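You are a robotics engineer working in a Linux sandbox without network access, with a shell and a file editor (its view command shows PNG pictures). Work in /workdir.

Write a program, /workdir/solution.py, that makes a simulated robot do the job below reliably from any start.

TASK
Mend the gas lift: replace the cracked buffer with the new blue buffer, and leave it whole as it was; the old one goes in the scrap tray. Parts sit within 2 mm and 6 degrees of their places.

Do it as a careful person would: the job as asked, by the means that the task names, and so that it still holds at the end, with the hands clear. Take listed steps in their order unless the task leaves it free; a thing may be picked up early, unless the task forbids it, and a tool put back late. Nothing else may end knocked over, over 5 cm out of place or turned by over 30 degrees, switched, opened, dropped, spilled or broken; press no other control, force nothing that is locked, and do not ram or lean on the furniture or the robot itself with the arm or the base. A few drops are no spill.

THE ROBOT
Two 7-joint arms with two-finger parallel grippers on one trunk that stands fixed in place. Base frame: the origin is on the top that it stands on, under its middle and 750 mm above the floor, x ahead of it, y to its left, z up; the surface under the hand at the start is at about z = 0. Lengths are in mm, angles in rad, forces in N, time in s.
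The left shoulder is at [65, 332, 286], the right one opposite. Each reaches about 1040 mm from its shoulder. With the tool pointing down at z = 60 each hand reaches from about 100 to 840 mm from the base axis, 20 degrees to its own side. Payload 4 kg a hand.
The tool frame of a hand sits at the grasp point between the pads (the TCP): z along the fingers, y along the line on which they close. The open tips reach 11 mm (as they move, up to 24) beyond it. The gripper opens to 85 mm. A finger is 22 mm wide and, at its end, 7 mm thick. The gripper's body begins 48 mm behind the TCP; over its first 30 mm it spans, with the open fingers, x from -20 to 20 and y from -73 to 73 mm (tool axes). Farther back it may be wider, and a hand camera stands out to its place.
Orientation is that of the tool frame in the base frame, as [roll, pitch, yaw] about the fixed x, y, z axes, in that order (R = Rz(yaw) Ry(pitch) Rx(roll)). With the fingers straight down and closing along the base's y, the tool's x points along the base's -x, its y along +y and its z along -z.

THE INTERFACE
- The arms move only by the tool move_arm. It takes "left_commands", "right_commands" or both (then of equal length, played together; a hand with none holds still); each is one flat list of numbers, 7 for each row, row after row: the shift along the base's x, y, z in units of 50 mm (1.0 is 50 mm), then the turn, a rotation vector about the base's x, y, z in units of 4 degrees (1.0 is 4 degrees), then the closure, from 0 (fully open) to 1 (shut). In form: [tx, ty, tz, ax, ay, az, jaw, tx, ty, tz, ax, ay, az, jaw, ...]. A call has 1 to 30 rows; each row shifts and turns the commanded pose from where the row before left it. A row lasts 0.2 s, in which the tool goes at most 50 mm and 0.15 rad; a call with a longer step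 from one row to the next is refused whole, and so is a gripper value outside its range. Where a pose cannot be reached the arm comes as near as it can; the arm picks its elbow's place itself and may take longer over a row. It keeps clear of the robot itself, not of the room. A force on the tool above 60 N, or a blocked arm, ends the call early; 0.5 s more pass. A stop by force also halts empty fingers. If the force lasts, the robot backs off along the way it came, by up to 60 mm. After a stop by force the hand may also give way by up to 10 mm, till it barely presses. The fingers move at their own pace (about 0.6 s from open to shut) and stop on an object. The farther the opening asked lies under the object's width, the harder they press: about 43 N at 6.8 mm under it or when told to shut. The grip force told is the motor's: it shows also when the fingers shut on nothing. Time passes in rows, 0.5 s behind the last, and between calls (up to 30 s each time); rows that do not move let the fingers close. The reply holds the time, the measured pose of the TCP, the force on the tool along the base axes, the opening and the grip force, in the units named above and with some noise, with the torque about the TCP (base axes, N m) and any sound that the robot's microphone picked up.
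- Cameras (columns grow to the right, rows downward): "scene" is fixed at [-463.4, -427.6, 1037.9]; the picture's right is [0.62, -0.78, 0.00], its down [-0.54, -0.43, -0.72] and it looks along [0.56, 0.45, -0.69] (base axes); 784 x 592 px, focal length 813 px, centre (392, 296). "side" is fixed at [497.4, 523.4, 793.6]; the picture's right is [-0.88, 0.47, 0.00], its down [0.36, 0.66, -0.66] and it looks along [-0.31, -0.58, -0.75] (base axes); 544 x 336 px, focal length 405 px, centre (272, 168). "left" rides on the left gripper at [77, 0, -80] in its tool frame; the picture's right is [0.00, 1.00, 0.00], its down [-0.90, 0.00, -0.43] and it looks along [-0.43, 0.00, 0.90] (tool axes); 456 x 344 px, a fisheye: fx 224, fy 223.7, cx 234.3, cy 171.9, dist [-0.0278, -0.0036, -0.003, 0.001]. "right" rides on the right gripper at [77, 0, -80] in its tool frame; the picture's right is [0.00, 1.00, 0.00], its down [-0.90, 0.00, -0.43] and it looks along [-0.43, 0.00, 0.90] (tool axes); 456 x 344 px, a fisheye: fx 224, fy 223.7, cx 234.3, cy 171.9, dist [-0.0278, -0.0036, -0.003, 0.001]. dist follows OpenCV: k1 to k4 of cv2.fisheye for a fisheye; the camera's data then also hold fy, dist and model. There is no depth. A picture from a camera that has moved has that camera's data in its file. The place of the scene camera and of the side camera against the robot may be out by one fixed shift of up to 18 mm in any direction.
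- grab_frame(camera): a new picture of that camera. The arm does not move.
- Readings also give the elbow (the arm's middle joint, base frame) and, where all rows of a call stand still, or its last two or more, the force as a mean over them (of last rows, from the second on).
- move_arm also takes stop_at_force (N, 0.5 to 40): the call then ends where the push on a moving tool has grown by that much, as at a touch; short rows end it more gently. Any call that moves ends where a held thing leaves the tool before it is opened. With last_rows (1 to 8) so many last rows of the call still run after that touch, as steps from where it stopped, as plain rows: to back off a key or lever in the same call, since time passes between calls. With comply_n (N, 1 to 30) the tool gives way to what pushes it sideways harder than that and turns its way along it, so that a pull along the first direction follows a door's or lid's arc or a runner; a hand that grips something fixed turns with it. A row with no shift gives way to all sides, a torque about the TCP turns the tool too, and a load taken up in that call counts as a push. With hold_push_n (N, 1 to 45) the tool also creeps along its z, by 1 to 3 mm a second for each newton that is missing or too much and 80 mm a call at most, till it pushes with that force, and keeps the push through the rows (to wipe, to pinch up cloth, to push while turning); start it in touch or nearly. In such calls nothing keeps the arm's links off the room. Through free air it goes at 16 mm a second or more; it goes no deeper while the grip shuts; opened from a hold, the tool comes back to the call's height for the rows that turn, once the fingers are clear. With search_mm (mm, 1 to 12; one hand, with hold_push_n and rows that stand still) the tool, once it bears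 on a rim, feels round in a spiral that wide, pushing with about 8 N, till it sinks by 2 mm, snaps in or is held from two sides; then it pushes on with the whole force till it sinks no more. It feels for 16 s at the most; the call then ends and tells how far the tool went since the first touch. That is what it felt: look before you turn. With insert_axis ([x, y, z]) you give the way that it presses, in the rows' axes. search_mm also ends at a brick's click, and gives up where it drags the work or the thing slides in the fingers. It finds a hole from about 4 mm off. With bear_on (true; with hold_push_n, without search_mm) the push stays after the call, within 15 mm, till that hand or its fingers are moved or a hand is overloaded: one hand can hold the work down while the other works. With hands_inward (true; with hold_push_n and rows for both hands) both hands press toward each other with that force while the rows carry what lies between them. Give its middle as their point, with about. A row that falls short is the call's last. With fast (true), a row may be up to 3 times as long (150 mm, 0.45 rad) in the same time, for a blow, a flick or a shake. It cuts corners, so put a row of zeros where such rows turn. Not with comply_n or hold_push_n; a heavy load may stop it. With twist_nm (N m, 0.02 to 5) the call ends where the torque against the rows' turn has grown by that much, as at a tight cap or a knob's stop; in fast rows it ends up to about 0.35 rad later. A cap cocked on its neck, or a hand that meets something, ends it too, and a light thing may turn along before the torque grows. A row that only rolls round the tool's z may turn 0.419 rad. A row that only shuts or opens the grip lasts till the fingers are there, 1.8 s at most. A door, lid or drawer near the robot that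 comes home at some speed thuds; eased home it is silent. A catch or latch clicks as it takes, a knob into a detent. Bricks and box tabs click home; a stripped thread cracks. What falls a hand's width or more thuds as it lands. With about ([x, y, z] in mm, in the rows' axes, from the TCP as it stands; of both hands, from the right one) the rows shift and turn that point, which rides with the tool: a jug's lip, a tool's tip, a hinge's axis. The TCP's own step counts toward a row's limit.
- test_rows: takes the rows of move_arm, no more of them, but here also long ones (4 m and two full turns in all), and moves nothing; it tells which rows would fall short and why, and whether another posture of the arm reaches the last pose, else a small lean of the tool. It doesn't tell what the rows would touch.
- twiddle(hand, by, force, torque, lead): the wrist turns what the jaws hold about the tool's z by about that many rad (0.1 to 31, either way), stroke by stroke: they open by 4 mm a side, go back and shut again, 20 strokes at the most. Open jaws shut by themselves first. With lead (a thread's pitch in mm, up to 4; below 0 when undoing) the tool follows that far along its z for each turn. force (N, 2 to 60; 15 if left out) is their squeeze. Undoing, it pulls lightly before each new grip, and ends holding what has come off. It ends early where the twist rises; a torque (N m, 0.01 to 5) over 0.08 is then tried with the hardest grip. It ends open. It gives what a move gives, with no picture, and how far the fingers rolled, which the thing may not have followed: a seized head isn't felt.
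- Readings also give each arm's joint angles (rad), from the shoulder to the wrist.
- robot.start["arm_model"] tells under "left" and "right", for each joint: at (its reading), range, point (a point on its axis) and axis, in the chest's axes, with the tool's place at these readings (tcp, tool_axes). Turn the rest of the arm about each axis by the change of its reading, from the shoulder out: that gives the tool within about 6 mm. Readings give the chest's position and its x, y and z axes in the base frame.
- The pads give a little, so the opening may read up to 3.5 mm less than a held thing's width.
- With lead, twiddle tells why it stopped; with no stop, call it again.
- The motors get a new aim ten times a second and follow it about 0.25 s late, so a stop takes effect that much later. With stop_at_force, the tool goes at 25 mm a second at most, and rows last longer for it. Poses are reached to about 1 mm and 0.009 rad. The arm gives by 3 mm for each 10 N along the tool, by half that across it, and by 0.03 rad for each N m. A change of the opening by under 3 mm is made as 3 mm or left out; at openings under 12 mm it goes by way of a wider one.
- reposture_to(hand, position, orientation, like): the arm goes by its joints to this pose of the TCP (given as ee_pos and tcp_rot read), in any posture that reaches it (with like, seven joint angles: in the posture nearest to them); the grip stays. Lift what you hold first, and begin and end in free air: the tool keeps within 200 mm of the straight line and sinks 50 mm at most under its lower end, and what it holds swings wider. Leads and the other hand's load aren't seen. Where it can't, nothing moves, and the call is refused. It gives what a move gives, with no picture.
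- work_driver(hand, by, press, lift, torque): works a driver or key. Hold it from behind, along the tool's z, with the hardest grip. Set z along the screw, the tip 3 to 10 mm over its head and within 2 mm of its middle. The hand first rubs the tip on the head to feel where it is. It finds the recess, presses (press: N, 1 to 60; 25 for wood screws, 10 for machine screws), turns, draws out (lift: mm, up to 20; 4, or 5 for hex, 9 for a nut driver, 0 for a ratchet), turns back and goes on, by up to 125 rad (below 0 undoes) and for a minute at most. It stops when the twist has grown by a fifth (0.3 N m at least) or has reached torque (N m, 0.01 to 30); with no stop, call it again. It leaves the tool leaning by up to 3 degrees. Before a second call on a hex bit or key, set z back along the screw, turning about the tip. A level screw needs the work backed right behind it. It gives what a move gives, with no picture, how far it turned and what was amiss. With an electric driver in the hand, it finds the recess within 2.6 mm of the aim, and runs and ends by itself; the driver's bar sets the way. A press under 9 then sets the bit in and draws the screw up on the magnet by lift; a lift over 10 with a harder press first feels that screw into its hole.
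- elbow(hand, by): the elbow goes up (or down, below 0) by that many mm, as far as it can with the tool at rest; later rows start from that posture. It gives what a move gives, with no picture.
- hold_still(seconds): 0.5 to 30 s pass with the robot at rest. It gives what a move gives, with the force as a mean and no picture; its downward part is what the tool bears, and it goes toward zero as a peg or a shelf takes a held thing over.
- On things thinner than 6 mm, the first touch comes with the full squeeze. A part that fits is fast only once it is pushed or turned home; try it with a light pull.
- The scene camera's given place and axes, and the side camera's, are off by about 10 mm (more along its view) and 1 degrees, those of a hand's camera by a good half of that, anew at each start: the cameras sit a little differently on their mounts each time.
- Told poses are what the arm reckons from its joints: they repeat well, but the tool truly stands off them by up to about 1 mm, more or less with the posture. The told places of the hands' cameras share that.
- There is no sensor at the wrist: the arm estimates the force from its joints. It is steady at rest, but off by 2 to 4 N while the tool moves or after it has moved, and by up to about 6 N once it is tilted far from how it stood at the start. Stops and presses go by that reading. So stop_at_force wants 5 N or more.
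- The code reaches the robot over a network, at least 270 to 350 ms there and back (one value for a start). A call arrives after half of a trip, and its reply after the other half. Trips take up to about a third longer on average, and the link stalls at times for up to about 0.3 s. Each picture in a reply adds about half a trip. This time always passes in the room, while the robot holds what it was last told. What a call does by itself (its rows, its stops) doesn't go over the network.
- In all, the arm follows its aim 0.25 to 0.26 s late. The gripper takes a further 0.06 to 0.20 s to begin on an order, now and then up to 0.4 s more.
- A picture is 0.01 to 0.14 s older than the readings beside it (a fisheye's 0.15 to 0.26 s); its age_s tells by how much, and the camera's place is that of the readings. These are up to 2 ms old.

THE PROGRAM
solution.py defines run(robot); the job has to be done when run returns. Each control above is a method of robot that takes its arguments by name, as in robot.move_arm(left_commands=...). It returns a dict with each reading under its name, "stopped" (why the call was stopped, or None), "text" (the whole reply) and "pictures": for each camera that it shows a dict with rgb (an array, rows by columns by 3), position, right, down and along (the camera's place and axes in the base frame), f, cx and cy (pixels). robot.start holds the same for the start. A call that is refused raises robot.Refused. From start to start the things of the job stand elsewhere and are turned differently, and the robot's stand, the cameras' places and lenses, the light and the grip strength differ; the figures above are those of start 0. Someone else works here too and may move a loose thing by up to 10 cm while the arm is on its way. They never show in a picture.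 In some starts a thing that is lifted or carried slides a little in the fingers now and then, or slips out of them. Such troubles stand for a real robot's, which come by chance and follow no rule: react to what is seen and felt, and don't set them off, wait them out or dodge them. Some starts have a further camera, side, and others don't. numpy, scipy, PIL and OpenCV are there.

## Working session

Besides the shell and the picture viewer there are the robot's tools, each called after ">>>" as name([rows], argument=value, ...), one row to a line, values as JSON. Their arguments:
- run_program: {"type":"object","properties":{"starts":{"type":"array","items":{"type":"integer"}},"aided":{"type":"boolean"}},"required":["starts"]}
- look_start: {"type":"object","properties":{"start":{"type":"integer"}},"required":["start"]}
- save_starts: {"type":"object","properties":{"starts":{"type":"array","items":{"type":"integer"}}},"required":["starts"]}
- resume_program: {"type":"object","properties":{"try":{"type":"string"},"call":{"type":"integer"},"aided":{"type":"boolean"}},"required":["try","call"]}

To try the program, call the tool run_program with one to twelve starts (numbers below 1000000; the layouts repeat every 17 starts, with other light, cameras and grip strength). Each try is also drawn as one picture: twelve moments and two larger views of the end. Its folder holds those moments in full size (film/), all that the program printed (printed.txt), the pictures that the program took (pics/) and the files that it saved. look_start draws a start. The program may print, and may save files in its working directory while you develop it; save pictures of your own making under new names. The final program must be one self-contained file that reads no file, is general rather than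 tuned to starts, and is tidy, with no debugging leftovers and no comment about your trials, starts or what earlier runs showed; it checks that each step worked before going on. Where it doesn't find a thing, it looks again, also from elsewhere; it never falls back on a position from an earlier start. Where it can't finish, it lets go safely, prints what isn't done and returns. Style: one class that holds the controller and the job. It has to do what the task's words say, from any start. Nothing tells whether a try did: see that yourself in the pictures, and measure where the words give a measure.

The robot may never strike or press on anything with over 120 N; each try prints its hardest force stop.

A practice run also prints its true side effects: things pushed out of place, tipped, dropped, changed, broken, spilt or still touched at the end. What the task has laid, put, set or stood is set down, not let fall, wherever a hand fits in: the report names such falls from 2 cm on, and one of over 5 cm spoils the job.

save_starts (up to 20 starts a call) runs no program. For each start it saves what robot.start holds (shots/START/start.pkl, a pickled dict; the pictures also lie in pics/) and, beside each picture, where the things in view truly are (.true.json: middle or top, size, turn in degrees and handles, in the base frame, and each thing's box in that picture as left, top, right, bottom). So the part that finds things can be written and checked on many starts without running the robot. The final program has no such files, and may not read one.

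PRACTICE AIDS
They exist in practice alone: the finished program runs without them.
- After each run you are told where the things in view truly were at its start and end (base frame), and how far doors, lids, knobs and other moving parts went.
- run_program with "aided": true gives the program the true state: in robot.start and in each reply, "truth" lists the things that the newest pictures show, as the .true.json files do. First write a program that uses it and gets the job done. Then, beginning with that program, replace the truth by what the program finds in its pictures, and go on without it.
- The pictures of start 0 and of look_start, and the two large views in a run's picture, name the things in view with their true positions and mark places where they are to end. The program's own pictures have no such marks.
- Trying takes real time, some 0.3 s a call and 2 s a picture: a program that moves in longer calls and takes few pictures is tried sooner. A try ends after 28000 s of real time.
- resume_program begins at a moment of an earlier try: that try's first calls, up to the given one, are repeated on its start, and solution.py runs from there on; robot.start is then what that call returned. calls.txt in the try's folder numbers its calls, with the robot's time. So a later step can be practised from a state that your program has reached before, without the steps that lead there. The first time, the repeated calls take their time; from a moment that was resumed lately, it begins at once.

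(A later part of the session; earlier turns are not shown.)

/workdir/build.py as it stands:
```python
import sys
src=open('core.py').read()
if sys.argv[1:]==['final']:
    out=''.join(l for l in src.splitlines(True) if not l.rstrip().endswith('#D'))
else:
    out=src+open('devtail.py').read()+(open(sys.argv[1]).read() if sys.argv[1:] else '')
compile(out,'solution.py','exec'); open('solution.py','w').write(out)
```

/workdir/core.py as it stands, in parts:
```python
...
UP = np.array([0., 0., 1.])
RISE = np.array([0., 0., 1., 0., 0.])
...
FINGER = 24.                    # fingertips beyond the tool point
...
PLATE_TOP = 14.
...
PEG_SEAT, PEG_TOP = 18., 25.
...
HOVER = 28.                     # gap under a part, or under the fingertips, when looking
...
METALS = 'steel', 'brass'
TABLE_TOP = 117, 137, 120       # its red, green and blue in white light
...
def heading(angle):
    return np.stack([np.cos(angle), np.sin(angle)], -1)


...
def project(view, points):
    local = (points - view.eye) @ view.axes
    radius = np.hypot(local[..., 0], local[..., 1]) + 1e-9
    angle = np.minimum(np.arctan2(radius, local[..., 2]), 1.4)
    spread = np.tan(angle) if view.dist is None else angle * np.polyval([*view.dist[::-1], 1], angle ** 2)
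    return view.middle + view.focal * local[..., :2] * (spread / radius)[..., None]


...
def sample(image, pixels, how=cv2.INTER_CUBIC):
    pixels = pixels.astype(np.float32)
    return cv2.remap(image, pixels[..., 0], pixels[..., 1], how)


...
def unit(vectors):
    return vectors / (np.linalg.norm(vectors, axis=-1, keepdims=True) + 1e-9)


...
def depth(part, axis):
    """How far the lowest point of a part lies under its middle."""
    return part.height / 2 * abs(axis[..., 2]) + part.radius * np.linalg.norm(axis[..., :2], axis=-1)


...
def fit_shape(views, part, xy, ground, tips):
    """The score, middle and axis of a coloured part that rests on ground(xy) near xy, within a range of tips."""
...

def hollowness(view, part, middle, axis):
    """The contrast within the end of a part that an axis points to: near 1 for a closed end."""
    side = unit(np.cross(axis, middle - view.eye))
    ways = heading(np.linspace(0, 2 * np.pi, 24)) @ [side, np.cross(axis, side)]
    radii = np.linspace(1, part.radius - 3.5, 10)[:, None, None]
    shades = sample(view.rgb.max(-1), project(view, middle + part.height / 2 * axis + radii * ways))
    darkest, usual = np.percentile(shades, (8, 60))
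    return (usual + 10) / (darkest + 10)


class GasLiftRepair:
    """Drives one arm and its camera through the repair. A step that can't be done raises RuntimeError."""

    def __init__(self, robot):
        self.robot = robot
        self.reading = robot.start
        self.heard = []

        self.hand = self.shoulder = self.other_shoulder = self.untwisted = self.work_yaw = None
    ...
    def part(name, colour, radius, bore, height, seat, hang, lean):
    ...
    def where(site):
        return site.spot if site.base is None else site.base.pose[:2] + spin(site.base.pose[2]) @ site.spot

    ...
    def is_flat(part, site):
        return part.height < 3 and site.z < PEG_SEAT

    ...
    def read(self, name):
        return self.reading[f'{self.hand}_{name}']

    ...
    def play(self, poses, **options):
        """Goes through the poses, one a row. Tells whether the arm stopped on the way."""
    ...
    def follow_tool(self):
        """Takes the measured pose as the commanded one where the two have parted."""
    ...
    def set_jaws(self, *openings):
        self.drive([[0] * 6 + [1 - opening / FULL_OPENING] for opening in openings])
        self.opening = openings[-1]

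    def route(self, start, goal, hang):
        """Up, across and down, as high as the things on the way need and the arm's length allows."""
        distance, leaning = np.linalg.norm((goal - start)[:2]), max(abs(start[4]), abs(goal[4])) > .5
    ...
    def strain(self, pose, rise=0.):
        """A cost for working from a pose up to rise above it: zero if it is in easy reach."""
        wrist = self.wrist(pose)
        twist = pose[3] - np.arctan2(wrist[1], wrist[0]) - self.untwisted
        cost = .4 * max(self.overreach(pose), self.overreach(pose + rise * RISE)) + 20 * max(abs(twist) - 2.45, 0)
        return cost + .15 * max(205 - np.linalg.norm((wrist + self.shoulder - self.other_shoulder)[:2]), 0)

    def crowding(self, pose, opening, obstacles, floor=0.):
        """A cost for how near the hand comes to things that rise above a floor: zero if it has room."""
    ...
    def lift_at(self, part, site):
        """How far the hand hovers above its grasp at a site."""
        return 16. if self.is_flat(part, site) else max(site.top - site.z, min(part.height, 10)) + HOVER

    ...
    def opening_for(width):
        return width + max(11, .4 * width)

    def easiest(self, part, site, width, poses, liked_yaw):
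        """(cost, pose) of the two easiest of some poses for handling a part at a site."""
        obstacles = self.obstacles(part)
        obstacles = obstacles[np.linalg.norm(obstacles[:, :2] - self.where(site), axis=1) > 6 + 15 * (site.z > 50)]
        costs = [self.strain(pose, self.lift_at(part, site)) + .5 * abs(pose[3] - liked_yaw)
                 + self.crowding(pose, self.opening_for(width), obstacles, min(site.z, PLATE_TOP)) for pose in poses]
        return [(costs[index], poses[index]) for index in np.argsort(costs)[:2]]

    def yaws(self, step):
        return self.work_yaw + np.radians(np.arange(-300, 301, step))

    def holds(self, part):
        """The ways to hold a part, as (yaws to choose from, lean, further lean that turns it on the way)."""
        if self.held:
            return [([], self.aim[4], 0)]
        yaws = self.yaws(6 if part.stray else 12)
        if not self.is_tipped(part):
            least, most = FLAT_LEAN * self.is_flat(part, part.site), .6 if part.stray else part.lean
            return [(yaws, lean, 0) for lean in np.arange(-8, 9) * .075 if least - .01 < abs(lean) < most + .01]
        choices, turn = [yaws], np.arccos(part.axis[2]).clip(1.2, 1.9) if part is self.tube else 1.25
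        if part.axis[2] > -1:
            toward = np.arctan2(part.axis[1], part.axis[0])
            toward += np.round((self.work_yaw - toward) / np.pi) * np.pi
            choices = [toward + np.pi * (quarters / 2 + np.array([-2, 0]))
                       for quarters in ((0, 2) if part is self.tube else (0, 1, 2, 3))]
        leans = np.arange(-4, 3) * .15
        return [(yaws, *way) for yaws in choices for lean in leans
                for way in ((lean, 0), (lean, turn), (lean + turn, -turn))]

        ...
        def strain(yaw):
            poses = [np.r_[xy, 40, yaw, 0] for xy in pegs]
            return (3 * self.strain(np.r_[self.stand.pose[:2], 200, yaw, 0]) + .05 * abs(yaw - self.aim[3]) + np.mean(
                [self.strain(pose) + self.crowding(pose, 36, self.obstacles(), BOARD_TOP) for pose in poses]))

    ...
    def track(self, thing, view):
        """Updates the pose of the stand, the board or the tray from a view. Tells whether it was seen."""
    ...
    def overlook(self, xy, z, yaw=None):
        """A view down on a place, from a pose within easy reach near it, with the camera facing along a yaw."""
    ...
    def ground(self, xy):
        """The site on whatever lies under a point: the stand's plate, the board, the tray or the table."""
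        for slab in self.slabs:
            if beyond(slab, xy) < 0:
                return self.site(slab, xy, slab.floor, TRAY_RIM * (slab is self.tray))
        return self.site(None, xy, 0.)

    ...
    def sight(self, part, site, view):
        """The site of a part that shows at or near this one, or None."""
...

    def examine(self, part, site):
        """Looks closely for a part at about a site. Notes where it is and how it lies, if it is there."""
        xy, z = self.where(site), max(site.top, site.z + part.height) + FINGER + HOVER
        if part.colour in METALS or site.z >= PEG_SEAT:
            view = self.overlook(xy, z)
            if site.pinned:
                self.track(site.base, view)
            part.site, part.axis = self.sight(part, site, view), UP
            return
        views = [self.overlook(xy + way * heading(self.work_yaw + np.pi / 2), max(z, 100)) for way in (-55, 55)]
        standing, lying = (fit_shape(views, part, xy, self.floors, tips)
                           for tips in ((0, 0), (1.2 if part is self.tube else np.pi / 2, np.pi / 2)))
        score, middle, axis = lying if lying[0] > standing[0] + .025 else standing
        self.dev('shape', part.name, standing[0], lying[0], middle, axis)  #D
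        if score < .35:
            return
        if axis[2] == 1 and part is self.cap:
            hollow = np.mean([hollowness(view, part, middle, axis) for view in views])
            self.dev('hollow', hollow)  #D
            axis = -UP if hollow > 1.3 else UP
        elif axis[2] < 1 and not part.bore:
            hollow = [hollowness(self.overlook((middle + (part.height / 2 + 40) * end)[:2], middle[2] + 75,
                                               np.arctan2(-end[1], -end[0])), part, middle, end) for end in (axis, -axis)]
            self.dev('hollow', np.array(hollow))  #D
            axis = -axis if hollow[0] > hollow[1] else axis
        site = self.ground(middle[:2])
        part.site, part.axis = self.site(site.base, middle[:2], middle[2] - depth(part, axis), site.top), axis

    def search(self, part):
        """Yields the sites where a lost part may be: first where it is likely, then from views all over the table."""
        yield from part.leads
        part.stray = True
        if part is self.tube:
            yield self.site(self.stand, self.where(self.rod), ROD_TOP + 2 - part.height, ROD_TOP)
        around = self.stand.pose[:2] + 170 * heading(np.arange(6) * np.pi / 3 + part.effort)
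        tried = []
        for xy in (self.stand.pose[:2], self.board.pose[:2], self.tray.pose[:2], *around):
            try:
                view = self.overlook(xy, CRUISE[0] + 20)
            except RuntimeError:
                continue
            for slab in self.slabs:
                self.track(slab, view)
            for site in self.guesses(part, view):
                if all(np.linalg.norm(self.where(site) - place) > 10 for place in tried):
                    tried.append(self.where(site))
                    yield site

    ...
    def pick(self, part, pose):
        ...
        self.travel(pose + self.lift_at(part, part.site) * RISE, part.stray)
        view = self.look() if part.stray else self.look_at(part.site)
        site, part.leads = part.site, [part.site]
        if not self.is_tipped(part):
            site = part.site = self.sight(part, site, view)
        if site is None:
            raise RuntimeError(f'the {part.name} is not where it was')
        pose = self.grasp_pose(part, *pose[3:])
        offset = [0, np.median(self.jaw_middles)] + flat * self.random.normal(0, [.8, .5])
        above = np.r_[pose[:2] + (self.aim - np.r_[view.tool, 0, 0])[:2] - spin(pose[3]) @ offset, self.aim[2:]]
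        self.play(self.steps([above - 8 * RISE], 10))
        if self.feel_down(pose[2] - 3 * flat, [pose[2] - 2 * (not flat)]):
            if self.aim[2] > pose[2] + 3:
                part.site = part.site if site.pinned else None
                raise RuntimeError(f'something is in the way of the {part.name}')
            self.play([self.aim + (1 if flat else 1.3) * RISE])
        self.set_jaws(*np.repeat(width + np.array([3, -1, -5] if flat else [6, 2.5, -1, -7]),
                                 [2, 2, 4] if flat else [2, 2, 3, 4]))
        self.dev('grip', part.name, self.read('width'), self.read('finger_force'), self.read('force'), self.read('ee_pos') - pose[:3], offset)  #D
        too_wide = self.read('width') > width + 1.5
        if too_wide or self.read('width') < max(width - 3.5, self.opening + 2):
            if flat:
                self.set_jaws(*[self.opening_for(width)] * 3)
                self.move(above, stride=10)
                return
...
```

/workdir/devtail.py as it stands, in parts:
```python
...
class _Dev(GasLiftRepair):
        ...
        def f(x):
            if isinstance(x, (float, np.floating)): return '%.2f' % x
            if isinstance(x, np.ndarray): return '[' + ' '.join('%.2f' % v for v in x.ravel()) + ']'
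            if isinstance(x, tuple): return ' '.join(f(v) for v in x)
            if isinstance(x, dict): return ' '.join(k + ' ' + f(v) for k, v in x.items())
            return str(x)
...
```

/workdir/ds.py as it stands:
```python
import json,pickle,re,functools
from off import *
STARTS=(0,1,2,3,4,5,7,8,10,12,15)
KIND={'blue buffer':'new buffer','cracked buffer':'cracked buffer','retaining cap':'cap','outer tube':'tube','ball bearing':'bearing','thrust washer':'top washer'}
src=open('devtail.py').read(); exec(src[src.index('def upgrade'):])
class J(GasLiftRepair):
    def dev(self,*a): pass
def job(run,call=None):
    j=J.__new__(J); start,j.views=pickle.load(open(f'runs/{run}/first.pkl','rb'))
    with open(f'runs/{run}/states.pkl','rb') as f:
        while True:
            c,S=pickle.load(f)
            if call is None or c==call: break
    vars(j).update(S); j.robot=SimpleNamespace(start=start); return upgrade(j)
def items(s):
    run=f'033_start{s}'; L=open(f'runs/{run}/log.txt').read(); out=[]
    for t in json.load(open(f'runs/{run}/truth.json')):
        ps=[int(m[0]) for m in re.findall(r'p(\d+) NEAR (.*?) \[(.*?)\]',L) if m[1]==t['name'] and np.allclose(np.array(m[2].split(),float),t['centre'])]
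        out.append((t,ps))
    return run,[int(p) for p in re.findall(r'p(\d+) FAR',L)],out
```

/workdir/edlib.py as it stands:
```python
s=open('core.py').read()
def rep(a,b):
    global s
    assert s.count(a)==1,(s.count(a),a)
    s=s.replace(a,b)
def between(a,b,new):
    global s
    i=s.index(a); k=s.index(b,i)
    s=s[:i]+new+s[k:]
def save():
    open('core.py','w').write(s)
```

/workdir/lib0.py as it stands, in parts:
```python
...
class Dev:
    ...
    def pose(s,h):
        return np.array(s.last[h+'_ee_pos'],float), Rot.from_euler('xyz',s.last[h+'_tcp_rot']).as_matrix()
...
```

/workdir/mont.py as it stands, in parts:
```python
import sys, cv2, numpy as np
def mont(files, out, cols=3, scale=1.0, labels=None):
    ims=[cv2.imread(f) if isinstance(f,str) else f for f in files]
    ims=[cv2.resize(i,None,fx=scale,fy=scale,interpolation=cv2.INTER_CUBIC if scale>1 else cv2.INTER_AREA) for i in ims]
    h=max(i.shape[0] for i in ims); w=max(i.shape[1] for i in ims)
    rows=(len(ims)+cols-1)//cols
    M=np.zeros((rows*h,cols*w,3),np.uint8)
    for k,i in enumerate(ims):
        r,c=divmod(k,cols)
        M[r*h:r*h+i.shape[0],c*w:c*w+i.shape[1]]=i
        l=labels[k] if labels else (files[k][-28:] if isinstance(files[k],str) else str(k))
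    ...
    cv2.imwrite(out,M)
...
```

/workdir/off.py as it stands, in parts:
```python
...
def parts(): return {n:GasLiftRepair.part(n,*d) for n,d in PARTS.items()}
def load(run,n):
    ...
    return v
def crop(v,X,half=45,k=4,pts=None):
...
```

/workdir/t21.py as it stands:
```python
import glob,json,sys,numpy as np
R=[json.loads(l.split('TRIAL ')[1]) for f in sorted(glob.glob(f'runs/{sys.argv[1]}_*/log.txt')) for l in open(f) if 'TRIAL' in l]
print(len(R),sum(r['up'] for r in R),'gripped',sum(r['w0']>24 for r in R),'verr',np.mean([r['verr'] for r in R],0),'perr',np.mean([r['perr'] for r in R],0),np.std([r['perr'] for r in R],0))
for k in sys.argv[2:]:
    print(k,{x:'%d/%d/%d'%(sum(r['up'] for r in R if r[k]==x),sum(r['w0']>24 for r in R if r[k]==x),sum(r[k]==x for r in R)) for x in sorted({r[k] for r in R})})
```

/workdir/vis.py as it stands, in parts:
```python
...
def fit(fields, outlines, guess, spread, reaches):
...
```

```bash
cd /workdir && python3 t21.py 042 lean inside side h style; grep -c MISHAP runs/042_start12/log.txt; python3 - <<'E'
import json,numpy as np
R=[json.loads(l.split('TRIAL ')[1]) for l in open('runs/042_start12/log.txt') if 'TRIAL' in l]
for r in R:
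    r['rel']=(r['turn']-r['yaw'])%30; r['in']=r['inside']+np.sign(r['lean'])*(r['perr'][0]); r['sd']=r['side']+r['perr'][1]
R.sort(key=lambda r:r['rel'])
for r in R: print('%2.0f'%r['rel'],r['lean'],'in %.1f sd %.1f'%(r['in'],r['sd']),r['style'][:2],r['z0'],r['z1'],r['w0'],'UP' if r['up'] else '')
E
```

```text
72 39 gripped 48 verr [ 0.29722222 -0.09166667] perr [-0.02916667 -0.16388889] [0.40669313 0.46735234]
lean {-0.22: '5/6/10', -0.15: '8/8/16', -0.1: '7/10/14', 0.1: '3/4/7', 0.15: '9/11/12', 0.22: '7/9/13'}
inside {-1.0: '8/8/10', 0.0: '6/9/13', 1.0: '8/10/15', 2.0: '6/7/13', 3.0: '11/14/21'}
side {-1: '7/10/14', 0: '11/13/21', 1: '11/14/19', 2: '10/11/18'}
h {-2.5: '23/28/37', -1.2: '16/20/35'}
style {'calls': '15/18/28', 'coarse': '13/16/24', 'fine': '11/14/20'}
0
 0 -0.15 in 2.3 sd 1.1 ca -0.6 1.7 19.9 
 0 0.15 in 1.0 sd 2.6 fi -1.2 1.6 16.8 
 2 0.1 in 1.0 sd -1.1 ca -0.8 -0.3 25.5 
 2 -0.1 in 3.0 sd -1.2 co -1.0 1.8 21.3 
 2 -0.15 in 0.5 sd 2.0 fi -0.6 1.7 17.9 
 3 0.1 in 2.7 sd 2.3 fi -0.6 1.8 20.7 
 3 -0.15 in -0.8 sd -1.2 co -0.8 1.8 18.5 
 4 -0.15 in 1.1 sd -0.1 ca -0.5 1.7 20.4 
 5 0.22 in 3.0 sd -0.2 ca -0.9 1.9 17.1 
 5 -0.15 in 0.7 sd 2.1 co -0.6 -0.1 25.2 UP
 5 -0.15 in 1.8 sd 1.8 ca -0.6 1.8 20.4 
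 5 0.1 in -0.5 sd 0.2 co -0.7 1.8 20.7 
 7 0.15 in 1.9 sd -0.7 co -0.8 0.0 24.9 UP
 8 -0.22 in -0.5 sd 1.8 ca -0.6 0.2 25.2 
 8 0.22 in 0.7 sd 1.2 co -0.6 -0.0 25.2 UP
 8 -0.1 in 0.1 sd -0.8 co -0.6 -0.2 25.2 UP
 9 0.22 in 2.7 sd -0.2 ca -0.6 1.6 20.4 
 9 -0.1 in 0.2 sd -1.6 ca -0.5 -0.1 25.2 
10 0.15 in -1.0 sd -1.2 fi -0.5 0.0 25.2 
10 0.1 in -1.0 sd -0.4 ca -0.8 -0.2 25.2 UP
11 -0.1 in 1.1 sd 0.3 ca -0.7 -0.3 25.2 UP
11 0.22 in 3.7 sd -0.9 fi -0.5 -0.0 24.9 
11 -0.22 in 3.5 sd 0.5 fi -0.8 -0.3 24.9 UP
12 0.15 in 1.2 sd -0.2 ca -0.8 -0.3 25.2 UP
13 0.15 in -1.9 sd 1.4 co -0.6 -0.2 25.2 UP
13 0.15 in 2.9 sd -0.3 fi -0.6 -0.1 25.2 UP
13 -0.22 in 3.0 sd 1.8 fi -0.7 -0.1 24.9 UP
13 -0.1 in 1.0 sd 0.6 ca -0.6 -0.1 25.2 UP
13 -0.1 in 3.5 sd -0.1 ca -0.5 0.0 24.9 UP
13 -0.1 in 2.3 sd 1.3 fi -0.6 -0.1 25.2 UP
14 0.15 in 3.2 sd -0.6 fi -0.9 -0.1 24.9 UP
14 -0.1 in -0.6 sd 0.2 ca -0.6 0.0 25.2 UP
14 0.22 in -0.6 sd -1.2 co -0.6 -0.2 25.2 UP
14 -0.15 in 2.1 sd 1.1 fi -0.7 -0.2 25.2 UP
15 -0.1 in -1.0 sd 1.7 co -0.7 -0.3 25.2 UP
15 -0.15 in -1.0 sd -0.5 co -0.7 -0.2 25.2 UP
15 -0.15 in 3.0 sd 0.6 ca -0.5 -0.2 24.9 UP
15 0.15 in 2.5 sd 1.1 ca -0.4 -0.3 24.9 UP
15 0.15 in -0.7 sd 0.4 ca -0.7 -0.2 25.2 UP
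16 0.22 in 1.3 sd 1.6 ca -0.6 -0.2 25.2 UP
16 -0.22 in -0.2 sd 0.8 co -0.5 -0.1 25.2 UP
16 0.15 in -0.4 sd 0.3 ca -0.9 -0.3 25.2 UP
17 -0.22 in 2.5 sd 2.7 co -0.7 -0.1 25.2 UP
18 0.1 in 3.1 sd 1.4 fi -0.2 -0.1 24.9 UP
18 -0.15 in 0.5 sd -1.9 fi -0.9 -0.2 25.2 UP
18 0.22 in 2.2 sd 1.2 ca -0.5 -0.0 25.2 UP
19 0.15 in 2.4 sd 1.4 ca -0.7 -0.2 25.2 UP
19 0.22 in 2.5 sd -2.4 ca -0.6 0.1 24.9 UP
19 -0.1 in 3.5 sd 2.0 co -0.5 0.0 24.9 
19 -0.15 in 3.9 sd -1.1 co -0.8 0.0 24.9 UP
19 -0.15 in 1.8 sd 1.6 co -0.6 -0.2 25.2 UP
20 0.22 in -0.6 sd -0.8 fi -0.7 -0.3 25.2 UP
21 0.22 in 0.5 sd 1.2 ca -0.7 -0.3 25.2 UP
22 -0.15 in 1.4 sd 1.3 fi -0.6 -0.1 25.2 UP
24 0.22 in 0.9 sd 2.5 co -0.6 1.6 20.7 
24 -0.1 in 2.3 sd -0.7 co -0.4 0.0 24.9 
24 -0.1 in 3.0 sd -1.2 ca -0.4 1.8 19.9 
25 -0.15 in 0.0 sd -0.7 fi -0.5 2.0 19.3 
25 0.1 in 2.3 sd 1.0 co -0.7 1.7 21.3 
25 -0.22 in 0.1 sd 0.0 co -0.7 0.1 24.9 UP
26 0.1 in -0.2 sd 2.4 fi -1.0 -0.2 25.2 UP
27 -0.1 in 0.4 sd 0.4 ca -0.6 0.3 17.6 
27 0.22 in 3.0 sd -1.2 co -0.7 1.5 19.9 
27 -0.22 in 2.7 sd 0.6 ca -0.8 1.7 17.9 
27 -0.15 in 0.9 sd 1.6 co -0.7 2.0 20.4 
27 -0.22 in -1.6 sd 1.1 fi -0.5 1.4 20.7 
28 -0.22 in 3.2 sd -1.4 ca -0.6 1.7 17.6 
28 -0.22 in 0.8 sd 2.1 fi -0.6 1.7 20.7 
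28 -0.1 in 2.2 sd -0.1 co -0.4 1.6 21.6 
29 0.22 in 0.4 sd -0.1 fi -0.5 -0.0 25.5 
29 -0.15 in 1.9 sd -0.5 ca -0.5 1.4 19.6 
30 0.15 in 2.3 sd 0.5 co -0.9 -0.2 26.3 
```

```bash
cd /workdir
grep -h "tube\|hollow" runs/038_start12/log.txt | grep -v STEP | sed 's/\.\([0-9]\)[0-9]/.\1/g' | cut -d' ' -f2- | cut -c1-200 | head -24
python3 - <<'E'
from ds import *
import re
L=open('runs/038_start12/log.txt').read()
sh=[(int(m[0]),np.array(m[1].split(),float),np.array(m[2].split(),float)) for m in re.findall(r'p(\d+) shape tube \S+ \S+ \[(.*?)\] \[(.*?)\]',L)]
print(sh)
ims=[]
for p,mid,ax in sh:
    if ax[2]<1:
        for k,sg in ((1,1),(2,-1)): ims.append(crop(load('038_start12',p+k),mid+sg*63*ax,60,3))
    else:
        for k in (-1,0): ims.append(crop(load('038_start12',p+k),mid+63*ax,60,3))
ims=[np.uint8(255*(i/255.)**.6) for i in ims]
cv2.imwrite('v/tube_ends.png',np.vstack([np.hstack(ims[:3]),np.hstack(ims[3:6])]))
E
```

```text
c242 p1 sight tube 84.0 [-13.3 -11.2] 0.0 0.0
c242 p1 EXAM tube [296.8 -301.3] -> None TRUE [([242.0, -437.0, 25.0], 90)]
c254 p4 shape tube 0.2 0.5 [243.5 -437.1 43.3] [0.8 -0.4 0.3]
c263 p6 hollow [1.6 1.1]
c263 p6 EXAM tube [252.9 -418.3] -> [243.5 -437.1 43.3] [-0.8 0.4 -0.3] TRUE [([242.0, -437.0, 25.0], 90)]
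c264 p6 plan tube 14.1 [245.0 -437.8 54.1 2.7 -0.1] [376.3 -623.1 54.1 1.3 -0.1]
c272 p7 grip tube 38.9 26.3 [-0.5, 0.9, 18.6] [-0.6 0.1 6.8] [0.0 0.0]
c272 p7 MISHAP the tube was not gripped 38.9 [244.0 -437.2 54.1 2.7 -0.1]
c285 p11 shape tube 0.1 0.6 [243.4 -436.9 25.0] [-0.9 0.4 0.0]
c294 p13 hollow [1.8 1.5]
c294 p13 EXAM tube [243.5 -437.1] -> [243.4 -436.9 25.0] [0.9 -0.4 -0.0] TRUE [([242.0, -436.0, 24.0], 90)]
c295 p13 plan tube 7.6 [249.0 -439.7 34.0 2.6 -0.6] [384.8 -617.3 69.7 0.4 0.9]
c302 p14 grip tube 48.4 24.3 [-0.8, -1.7, 1.5] [-0.5 0.1 -0.1] [0.0 0.0]
c322 p17 shape tube 0.3 0.2 [378.8 -621.0 63.5] [-0.0 0.0 1.0]
c322 p17 EXAM tube [376.7 -621.5] -> [378.8 -621.0 63.5] [-0.0 0.0 1.0] TRUE [([376.0, -622.0, 66.0], 180)]
c323 p17 RECOVERED tube 8
c335 p20 hollow 1.0
c356 p25 hollow 1.0
c381 p29 hollow 1.0
[(4, array([ 243.53, -437.17,   43.32]), array([ 0.86, -0.41,  0.31])), (11, array([ 243.49, -436.95,   25.  ]), array([-0.9 ,  0.44,  0.  ])), (17, array([ 378.87, -621.02,   63.5 ]), array([-0.,  0.,  1.]))][ WARN:0@0.329] global loadsave.cpp:275 findDecoder imread_('runs/038_start12/pics/000_right.png'): can't open/read file: check file path/integrity
Traceback (most recent call last):
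  File "<stdin>", line 9, in <module>
  File "/workdir/off.py", line 15, in load
    j['rgb']=cv2.imread(f)[...,::-1].copy(); v=as_view(j,cast(run,P[1]))
                                                         ~~~~^^^^^^^^^^
  File "/workdir/off.py", line 10, in cast
    def cast(run,cam): return colour_cast({'rgb':cv2.imread(f'runs/{run}/pics/000_{cam}.png')[...,::-1]})
                                                 ~~~~~~~~~~~~~~~~~~~~~~~~~~~~~~~~~~~~~~~~~~~~^^^^^^^^^^
TypeError: 'NoneType' object is not subscriptable
```

View /workdir/v/tube_ends.png

```text
The path /workdir/v/tube_ends.png does not exist. Please provide a valid path.
```

```bash
cd /workdir && ls runs/038_start12/pics | head -4; cp runs/033_start12/pics/000_right.png runs/038_start12/pics/; python3 - <<'E'
from ds import *
import re
L=open('runs/038_start12/log.txt').read()
sh=[(int(m[0]),np.array(m[1].split(),float),np.array(m[2].split(),float)) for m in re.findall(r'p(\d+) shape tube \S+ \S+ \[(.*?)\] \[(.*?)\]',L)]
ims=[]
for p,mid,ax in sh:
    if ax[2]<1:
        for k,sg in ((1,1),(2,-1)): ims.append(crop(load('038_start12',p+k),mid+sg*63*ax,60,3))
    else:
        for k in (-1,0): ims.append(crop(load('038_start12',p+k),mid+63*ax,60,3))
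ims=[np.uint8(255*(i/255.)**.6) for i in ims]
cv2.imwrite('v/tube_ends.png',np.vstack([np.hstack(ims[:3]),np.hstack(ims[3:6])]))
E
```

```text
279_right.json
279_right.png
283_right.json
283_right.png
```

View /workdir/v/tube_ends.png

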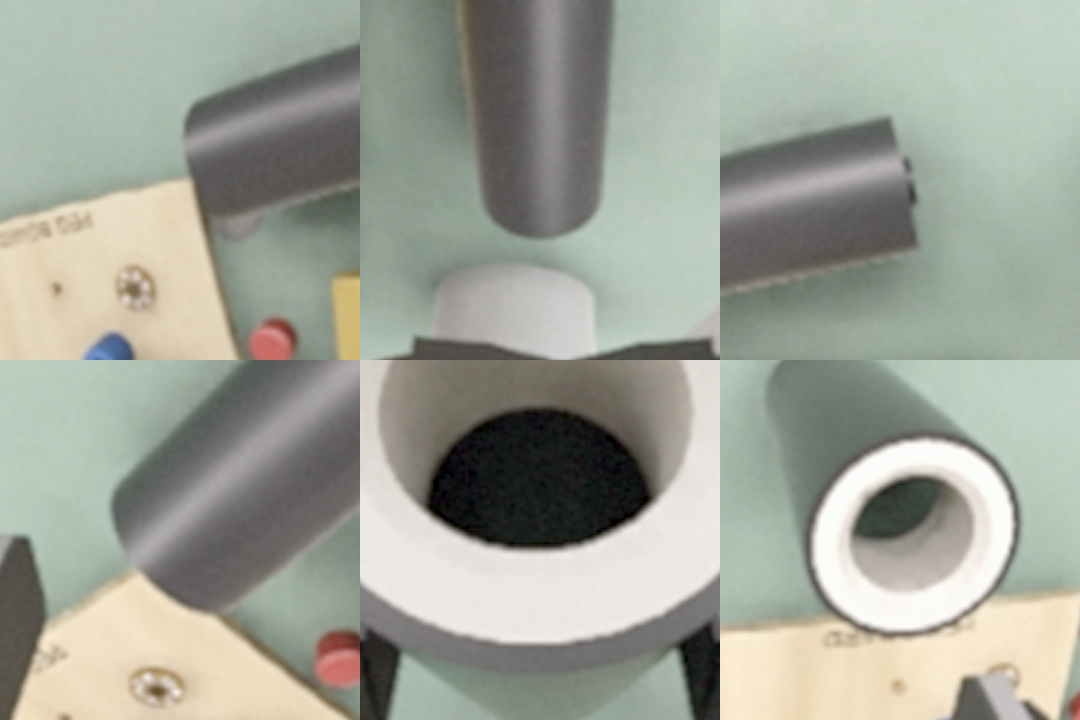

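```bash
cd /workdir && ls runs/038_start12/pics/*.png | wc -l; wc -l runs/038_start12/poses.txt; python3 - <<'E'
from ds import *
import re
ims=[np.uint8(255*(load('038_start12',p).rgb.clip(0,255)[...,::-1]/255.)**.7) for p in (5,6,7,12,13,14)]
ims=[cv2.resize(i,None,fx=.75,fy=.75) for i in ims]
cv2.imwrite('v/tube_ends.png',np.vstack([np.hstack(ims[:3]),np.hstack(ims[3:6])]))
for p in (5,6,7,12,13,14): v=load('038_start12',p); print(p,v.aim,v.tool)
E
```

```text
88
86 runs/038_start12/poses.txt
5 [ 312.46 -479.47  118.32    2.7     0.  ] [ 230.76 -364.35  178.34]
6 [ 175.9  -514.88  117.2    -0.3     0.  ] [ 312.91 -478.99  117.36]
7 [ 244.1  -437.88   92.19    2.7    -0.15] [ 176.4  -515.98  117.3 ]
12 [ 252.   -450.91  100.      0.3     0.  ] [ 221.67 -382.6   179.48]
13 [ 316.18 -481.4   100.      2.7     0.  ] [ 252.41 -451.42  100.36]
14 [ 249.05 -438.8    73.8     2.68   -0.6 ] [ 316.4  -481.45  100.47]
```

View /workdir/v/tube_ends.png

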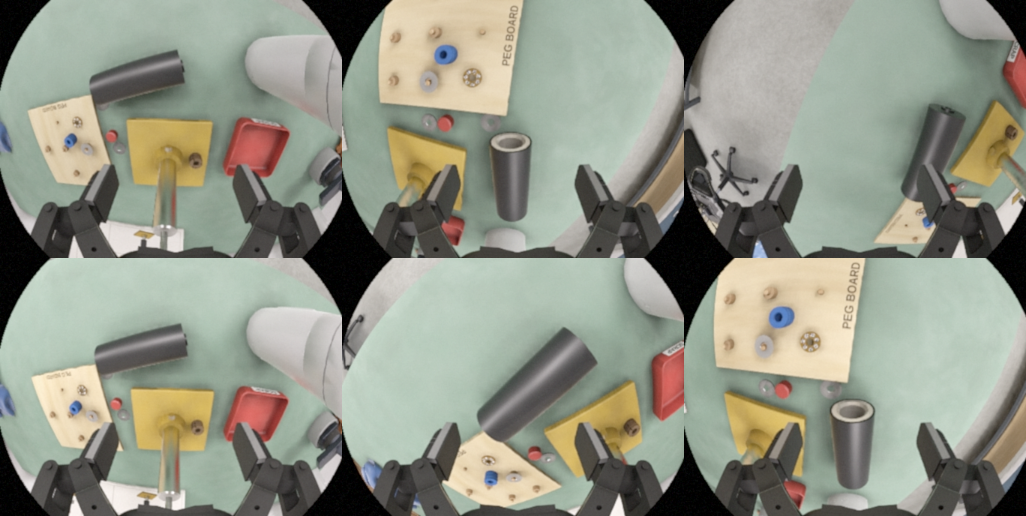

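```bash
cd /workdir && cp core.py core_v5.py && python3 - <<'E'
from edlib import *
between("def hollowness(","class GasLiftRepair",'''def openness(view, part, middle, axis):
    """Above 1 if the end that an axis points to is the open one. The cap's has a dark hole, the tube's a white bush."""
    side = unit(np.cross(axis, middle - view.eye))
    ways = heading(np.linspace(0, 2 * np.pi, 24)) @ [side, np.cross(axis, side)]
    radii = np.linspace(1, part.radius - 3.5, 10)[:, None, None]
    shades = sample(view.rgb.max(-1), project(view, middle + part.height / 2 * axis + radii * ways))
    if part.name == 'tube':
        return np.median(shades[-3:]) / (1.1 * max(TABLE_TOP))
    darkest, usual = np.percentile(shades, (8, 60))
    return (usual + 10) / (1.3 * (darkest + 10))


''')
between("    def examine(self","    def search(",'''    def examine(self, part, site):
        """Looks closely for a part at about a site. Notes where it is and how it lies, if it is there."""
        xy, z = self.where(site), max(site.top, site.z + part.height) + FINGER + HOVER
        upright_only = part.colour in METALS or site.z >= PEG_SEAT
        if upright_only or part is self.tube:
            view = self.overlook(xy, z)
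            if site.pinned:
                self.track(site.base, view)
            part.site, part.axis = self.sight(part, site, view), UP
            if upright_only or part.site:
                return
        views = [self.overlook(xy + way * heading(self.work_yaw + np.pi / 2), max(z, 100)) for way in (-55, 55)]
        tips = [(0, 0), (np.pi / 2, np.pi / 2)] + [(1.15, 1.5)] * (part is self.tube)
        fits = [fit_shape(views, part, xy, self.floors, tip) for tip in tips]
        score, middle, axis = fits[np.argmax([fit[0] - .025 * rank for rank, fit in enumerate(fits)])]
        self.dev('shape', part.name, np.array([fit[0] for fit in fits]), middle, axis)  #D
        if score < .35:
            return
        if not part.bore:
            axis = axis * self.closed_way(part, middle, axis, views)
        site = self.ground(middle[:2])
        part.site, part.axis = self.site(site.base, middle[:2], middle[2] - depth(part, axis), site.top), axis

    def closed_way(self, part, middle, axis, views):
        """1 if an axis points to the closed end of the cap or the tube, else -1."""
        if axis[2] == 1:
            first, other = np.mean([openness(view, part, middle, axis) for view in views]), 1
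        else:
            first, other = (openness(self.overlook((middle + (part.height / 2 + 40) * end)[:2], middle[2] + 75,
                                                   np.arctan2(-end[1], -end[0])), part, middle, end)
                            for end in (axis, -axis))
        self.dev('openness', first, float(other))  #D
        return 1 if first < other else -1

''')
# flat washer: vary the yaw, stay on the table
rep('''        costs = [self.strain(pose, self.lift_at(part, site)) + .5 * abs(pose[3] - liked_yaw)
                 + self.crowding(pose, self.opening_for(width), obstacles, min(site.z, PLATE_TOP)) for pose in poses]
''','''        costs = [self.strain(pose, self.lift_at(part, site)) + .5 * abs(pose[3] - liked_yaw)
                 + self.crowding(pose, self.opening_for(width), obstacles, min(site.z, PLATE_TOP)) for pose in poses]
        if self.is_flat(part, site):        # the pinch holds at some yaws only, so no two tries should be alike
            costs += self.random.uniform(0, 1, len(costs))
''')
rep('''        offset = [0, np.median(self.jaw_middles)] + flat * self.random.normal(0, [.8, .5])
''','''        offset = [0, np.median(self.jaw_middles)]
''')
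rep('''            self.play([self.aim + (1 if flat else 1.3) * RISE])
''','''            self.play([self.aim + (-1 if flat else 1.3) * RISE])
''')
rep('''        self.opening = openings[-1]
''','''        self.opening = openings[-1]
        if self.reading['stopped']:
            self.follow_tool()
''')
rep("yaws = self.yaws(6 if part.stray else 12)","yaws = self.yaws(6 if part.stray or self.is_flat(part, part.site) else 12)")
save()
E
cat > t22.py <<'E'
from ds import *
import off
tube=parts()['tube']
def show(run,j,ps,xy,label):
    views=[load(run,p) for p in ps]
    fits=[fit_shape(views,tube,np.array(xy),j.floors,t) for t in [(0,0),(np.pi/2,np.pi/2),(1.15,1.5)]]
    print(label,[('%.2f'%f[0],f[1].round(0).tolist(),round(np.degrees(np.arccos(f[2][2])))) for f in fits])
for s,call in ((8,204),(10,231),(12,238),(15,230)):
    run,far,its=items(s); j=job(run,call)
    for t,ps in its:
        if t['name']=='outer tube' and ps: show(run,j,ps[:2],t['centre'][:2],(s,t['centre'],t['tilt'],ps))
j=job('033_start12',238)
show('038_start12',j,(4,5),(252.9,-418.3),'038a'); show('038_start12',j,(11,12),(243.5,-437.1),'038b')
mid=np.array([242,-437,25.]); ax=np.array([.9,-.44,0])
for p,sg in ((6,1),(7,-1),(13,-1),(14,1)): print(p,sg,openness(load('038_start12',p),tube,mid,sg*ax))
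for p in (17,18): print(p,openness(load('038_start12',p),tube,np.array([376,-622,67.]),UP))
E
python3 t22.py
```

```text
(8, [266.0, 120.0, 42.0], 74, [38, 39]) [('0.20', [306.0, 113.0, 78.0], 0), ('0.28', [258.0, 117.0, 25.0], 90), ('0.57', [264.0, 122.0, 43.0], 73)]
(10, [258.0, 31.0, 24.0], 90, [38, 39]) [('0.25', [212.0, 10.0, 64.0], 0), ('0.64', [258.0, 31.0, 25.0], 90), ('0.68', [258.0, 31.0, 29.0], 86)]
(12, [242.0, -437.0, 25.0], 90, [39, 40]) [('0.19', [212.0, -432.0, 64.0], 0), ('0.56', [243.0, -437.0, 25.0], 90), ('0.55', [242.0, -438.0, 39.0], 77)]
(15, [210.0, 95.0, 31.0], 97, [40, 41]) [('0.24', [161.0, 83.0, 64.0], 0), ('0.37', [218.0, 92.0, 25.0], 90), ('0.58', [211.0, 94.0, 32.0], 83)]
038a [('0.27', [199.0, -420.0, 64.0], 0), ('0.57', [243.0, -437.0, 25.0], 90), ('0.57', [244.0, -437.0, 43.0], 72)]
038b [('0.17', [289.0, -457.0, 64.0], 0), ('0.60', [244.0, -437.0, 25.0], 90), ('0.53', [243.0, -438.0, 42.0], 73)]
6 1 1.0220643
7 -1 0.38449183
13 -1 0.40057042
14 1 1.0547924
17 1.6649214
18 1.5457295
```

```bash
cd /workdir
python3 build.py
```

```text
(no output)
```

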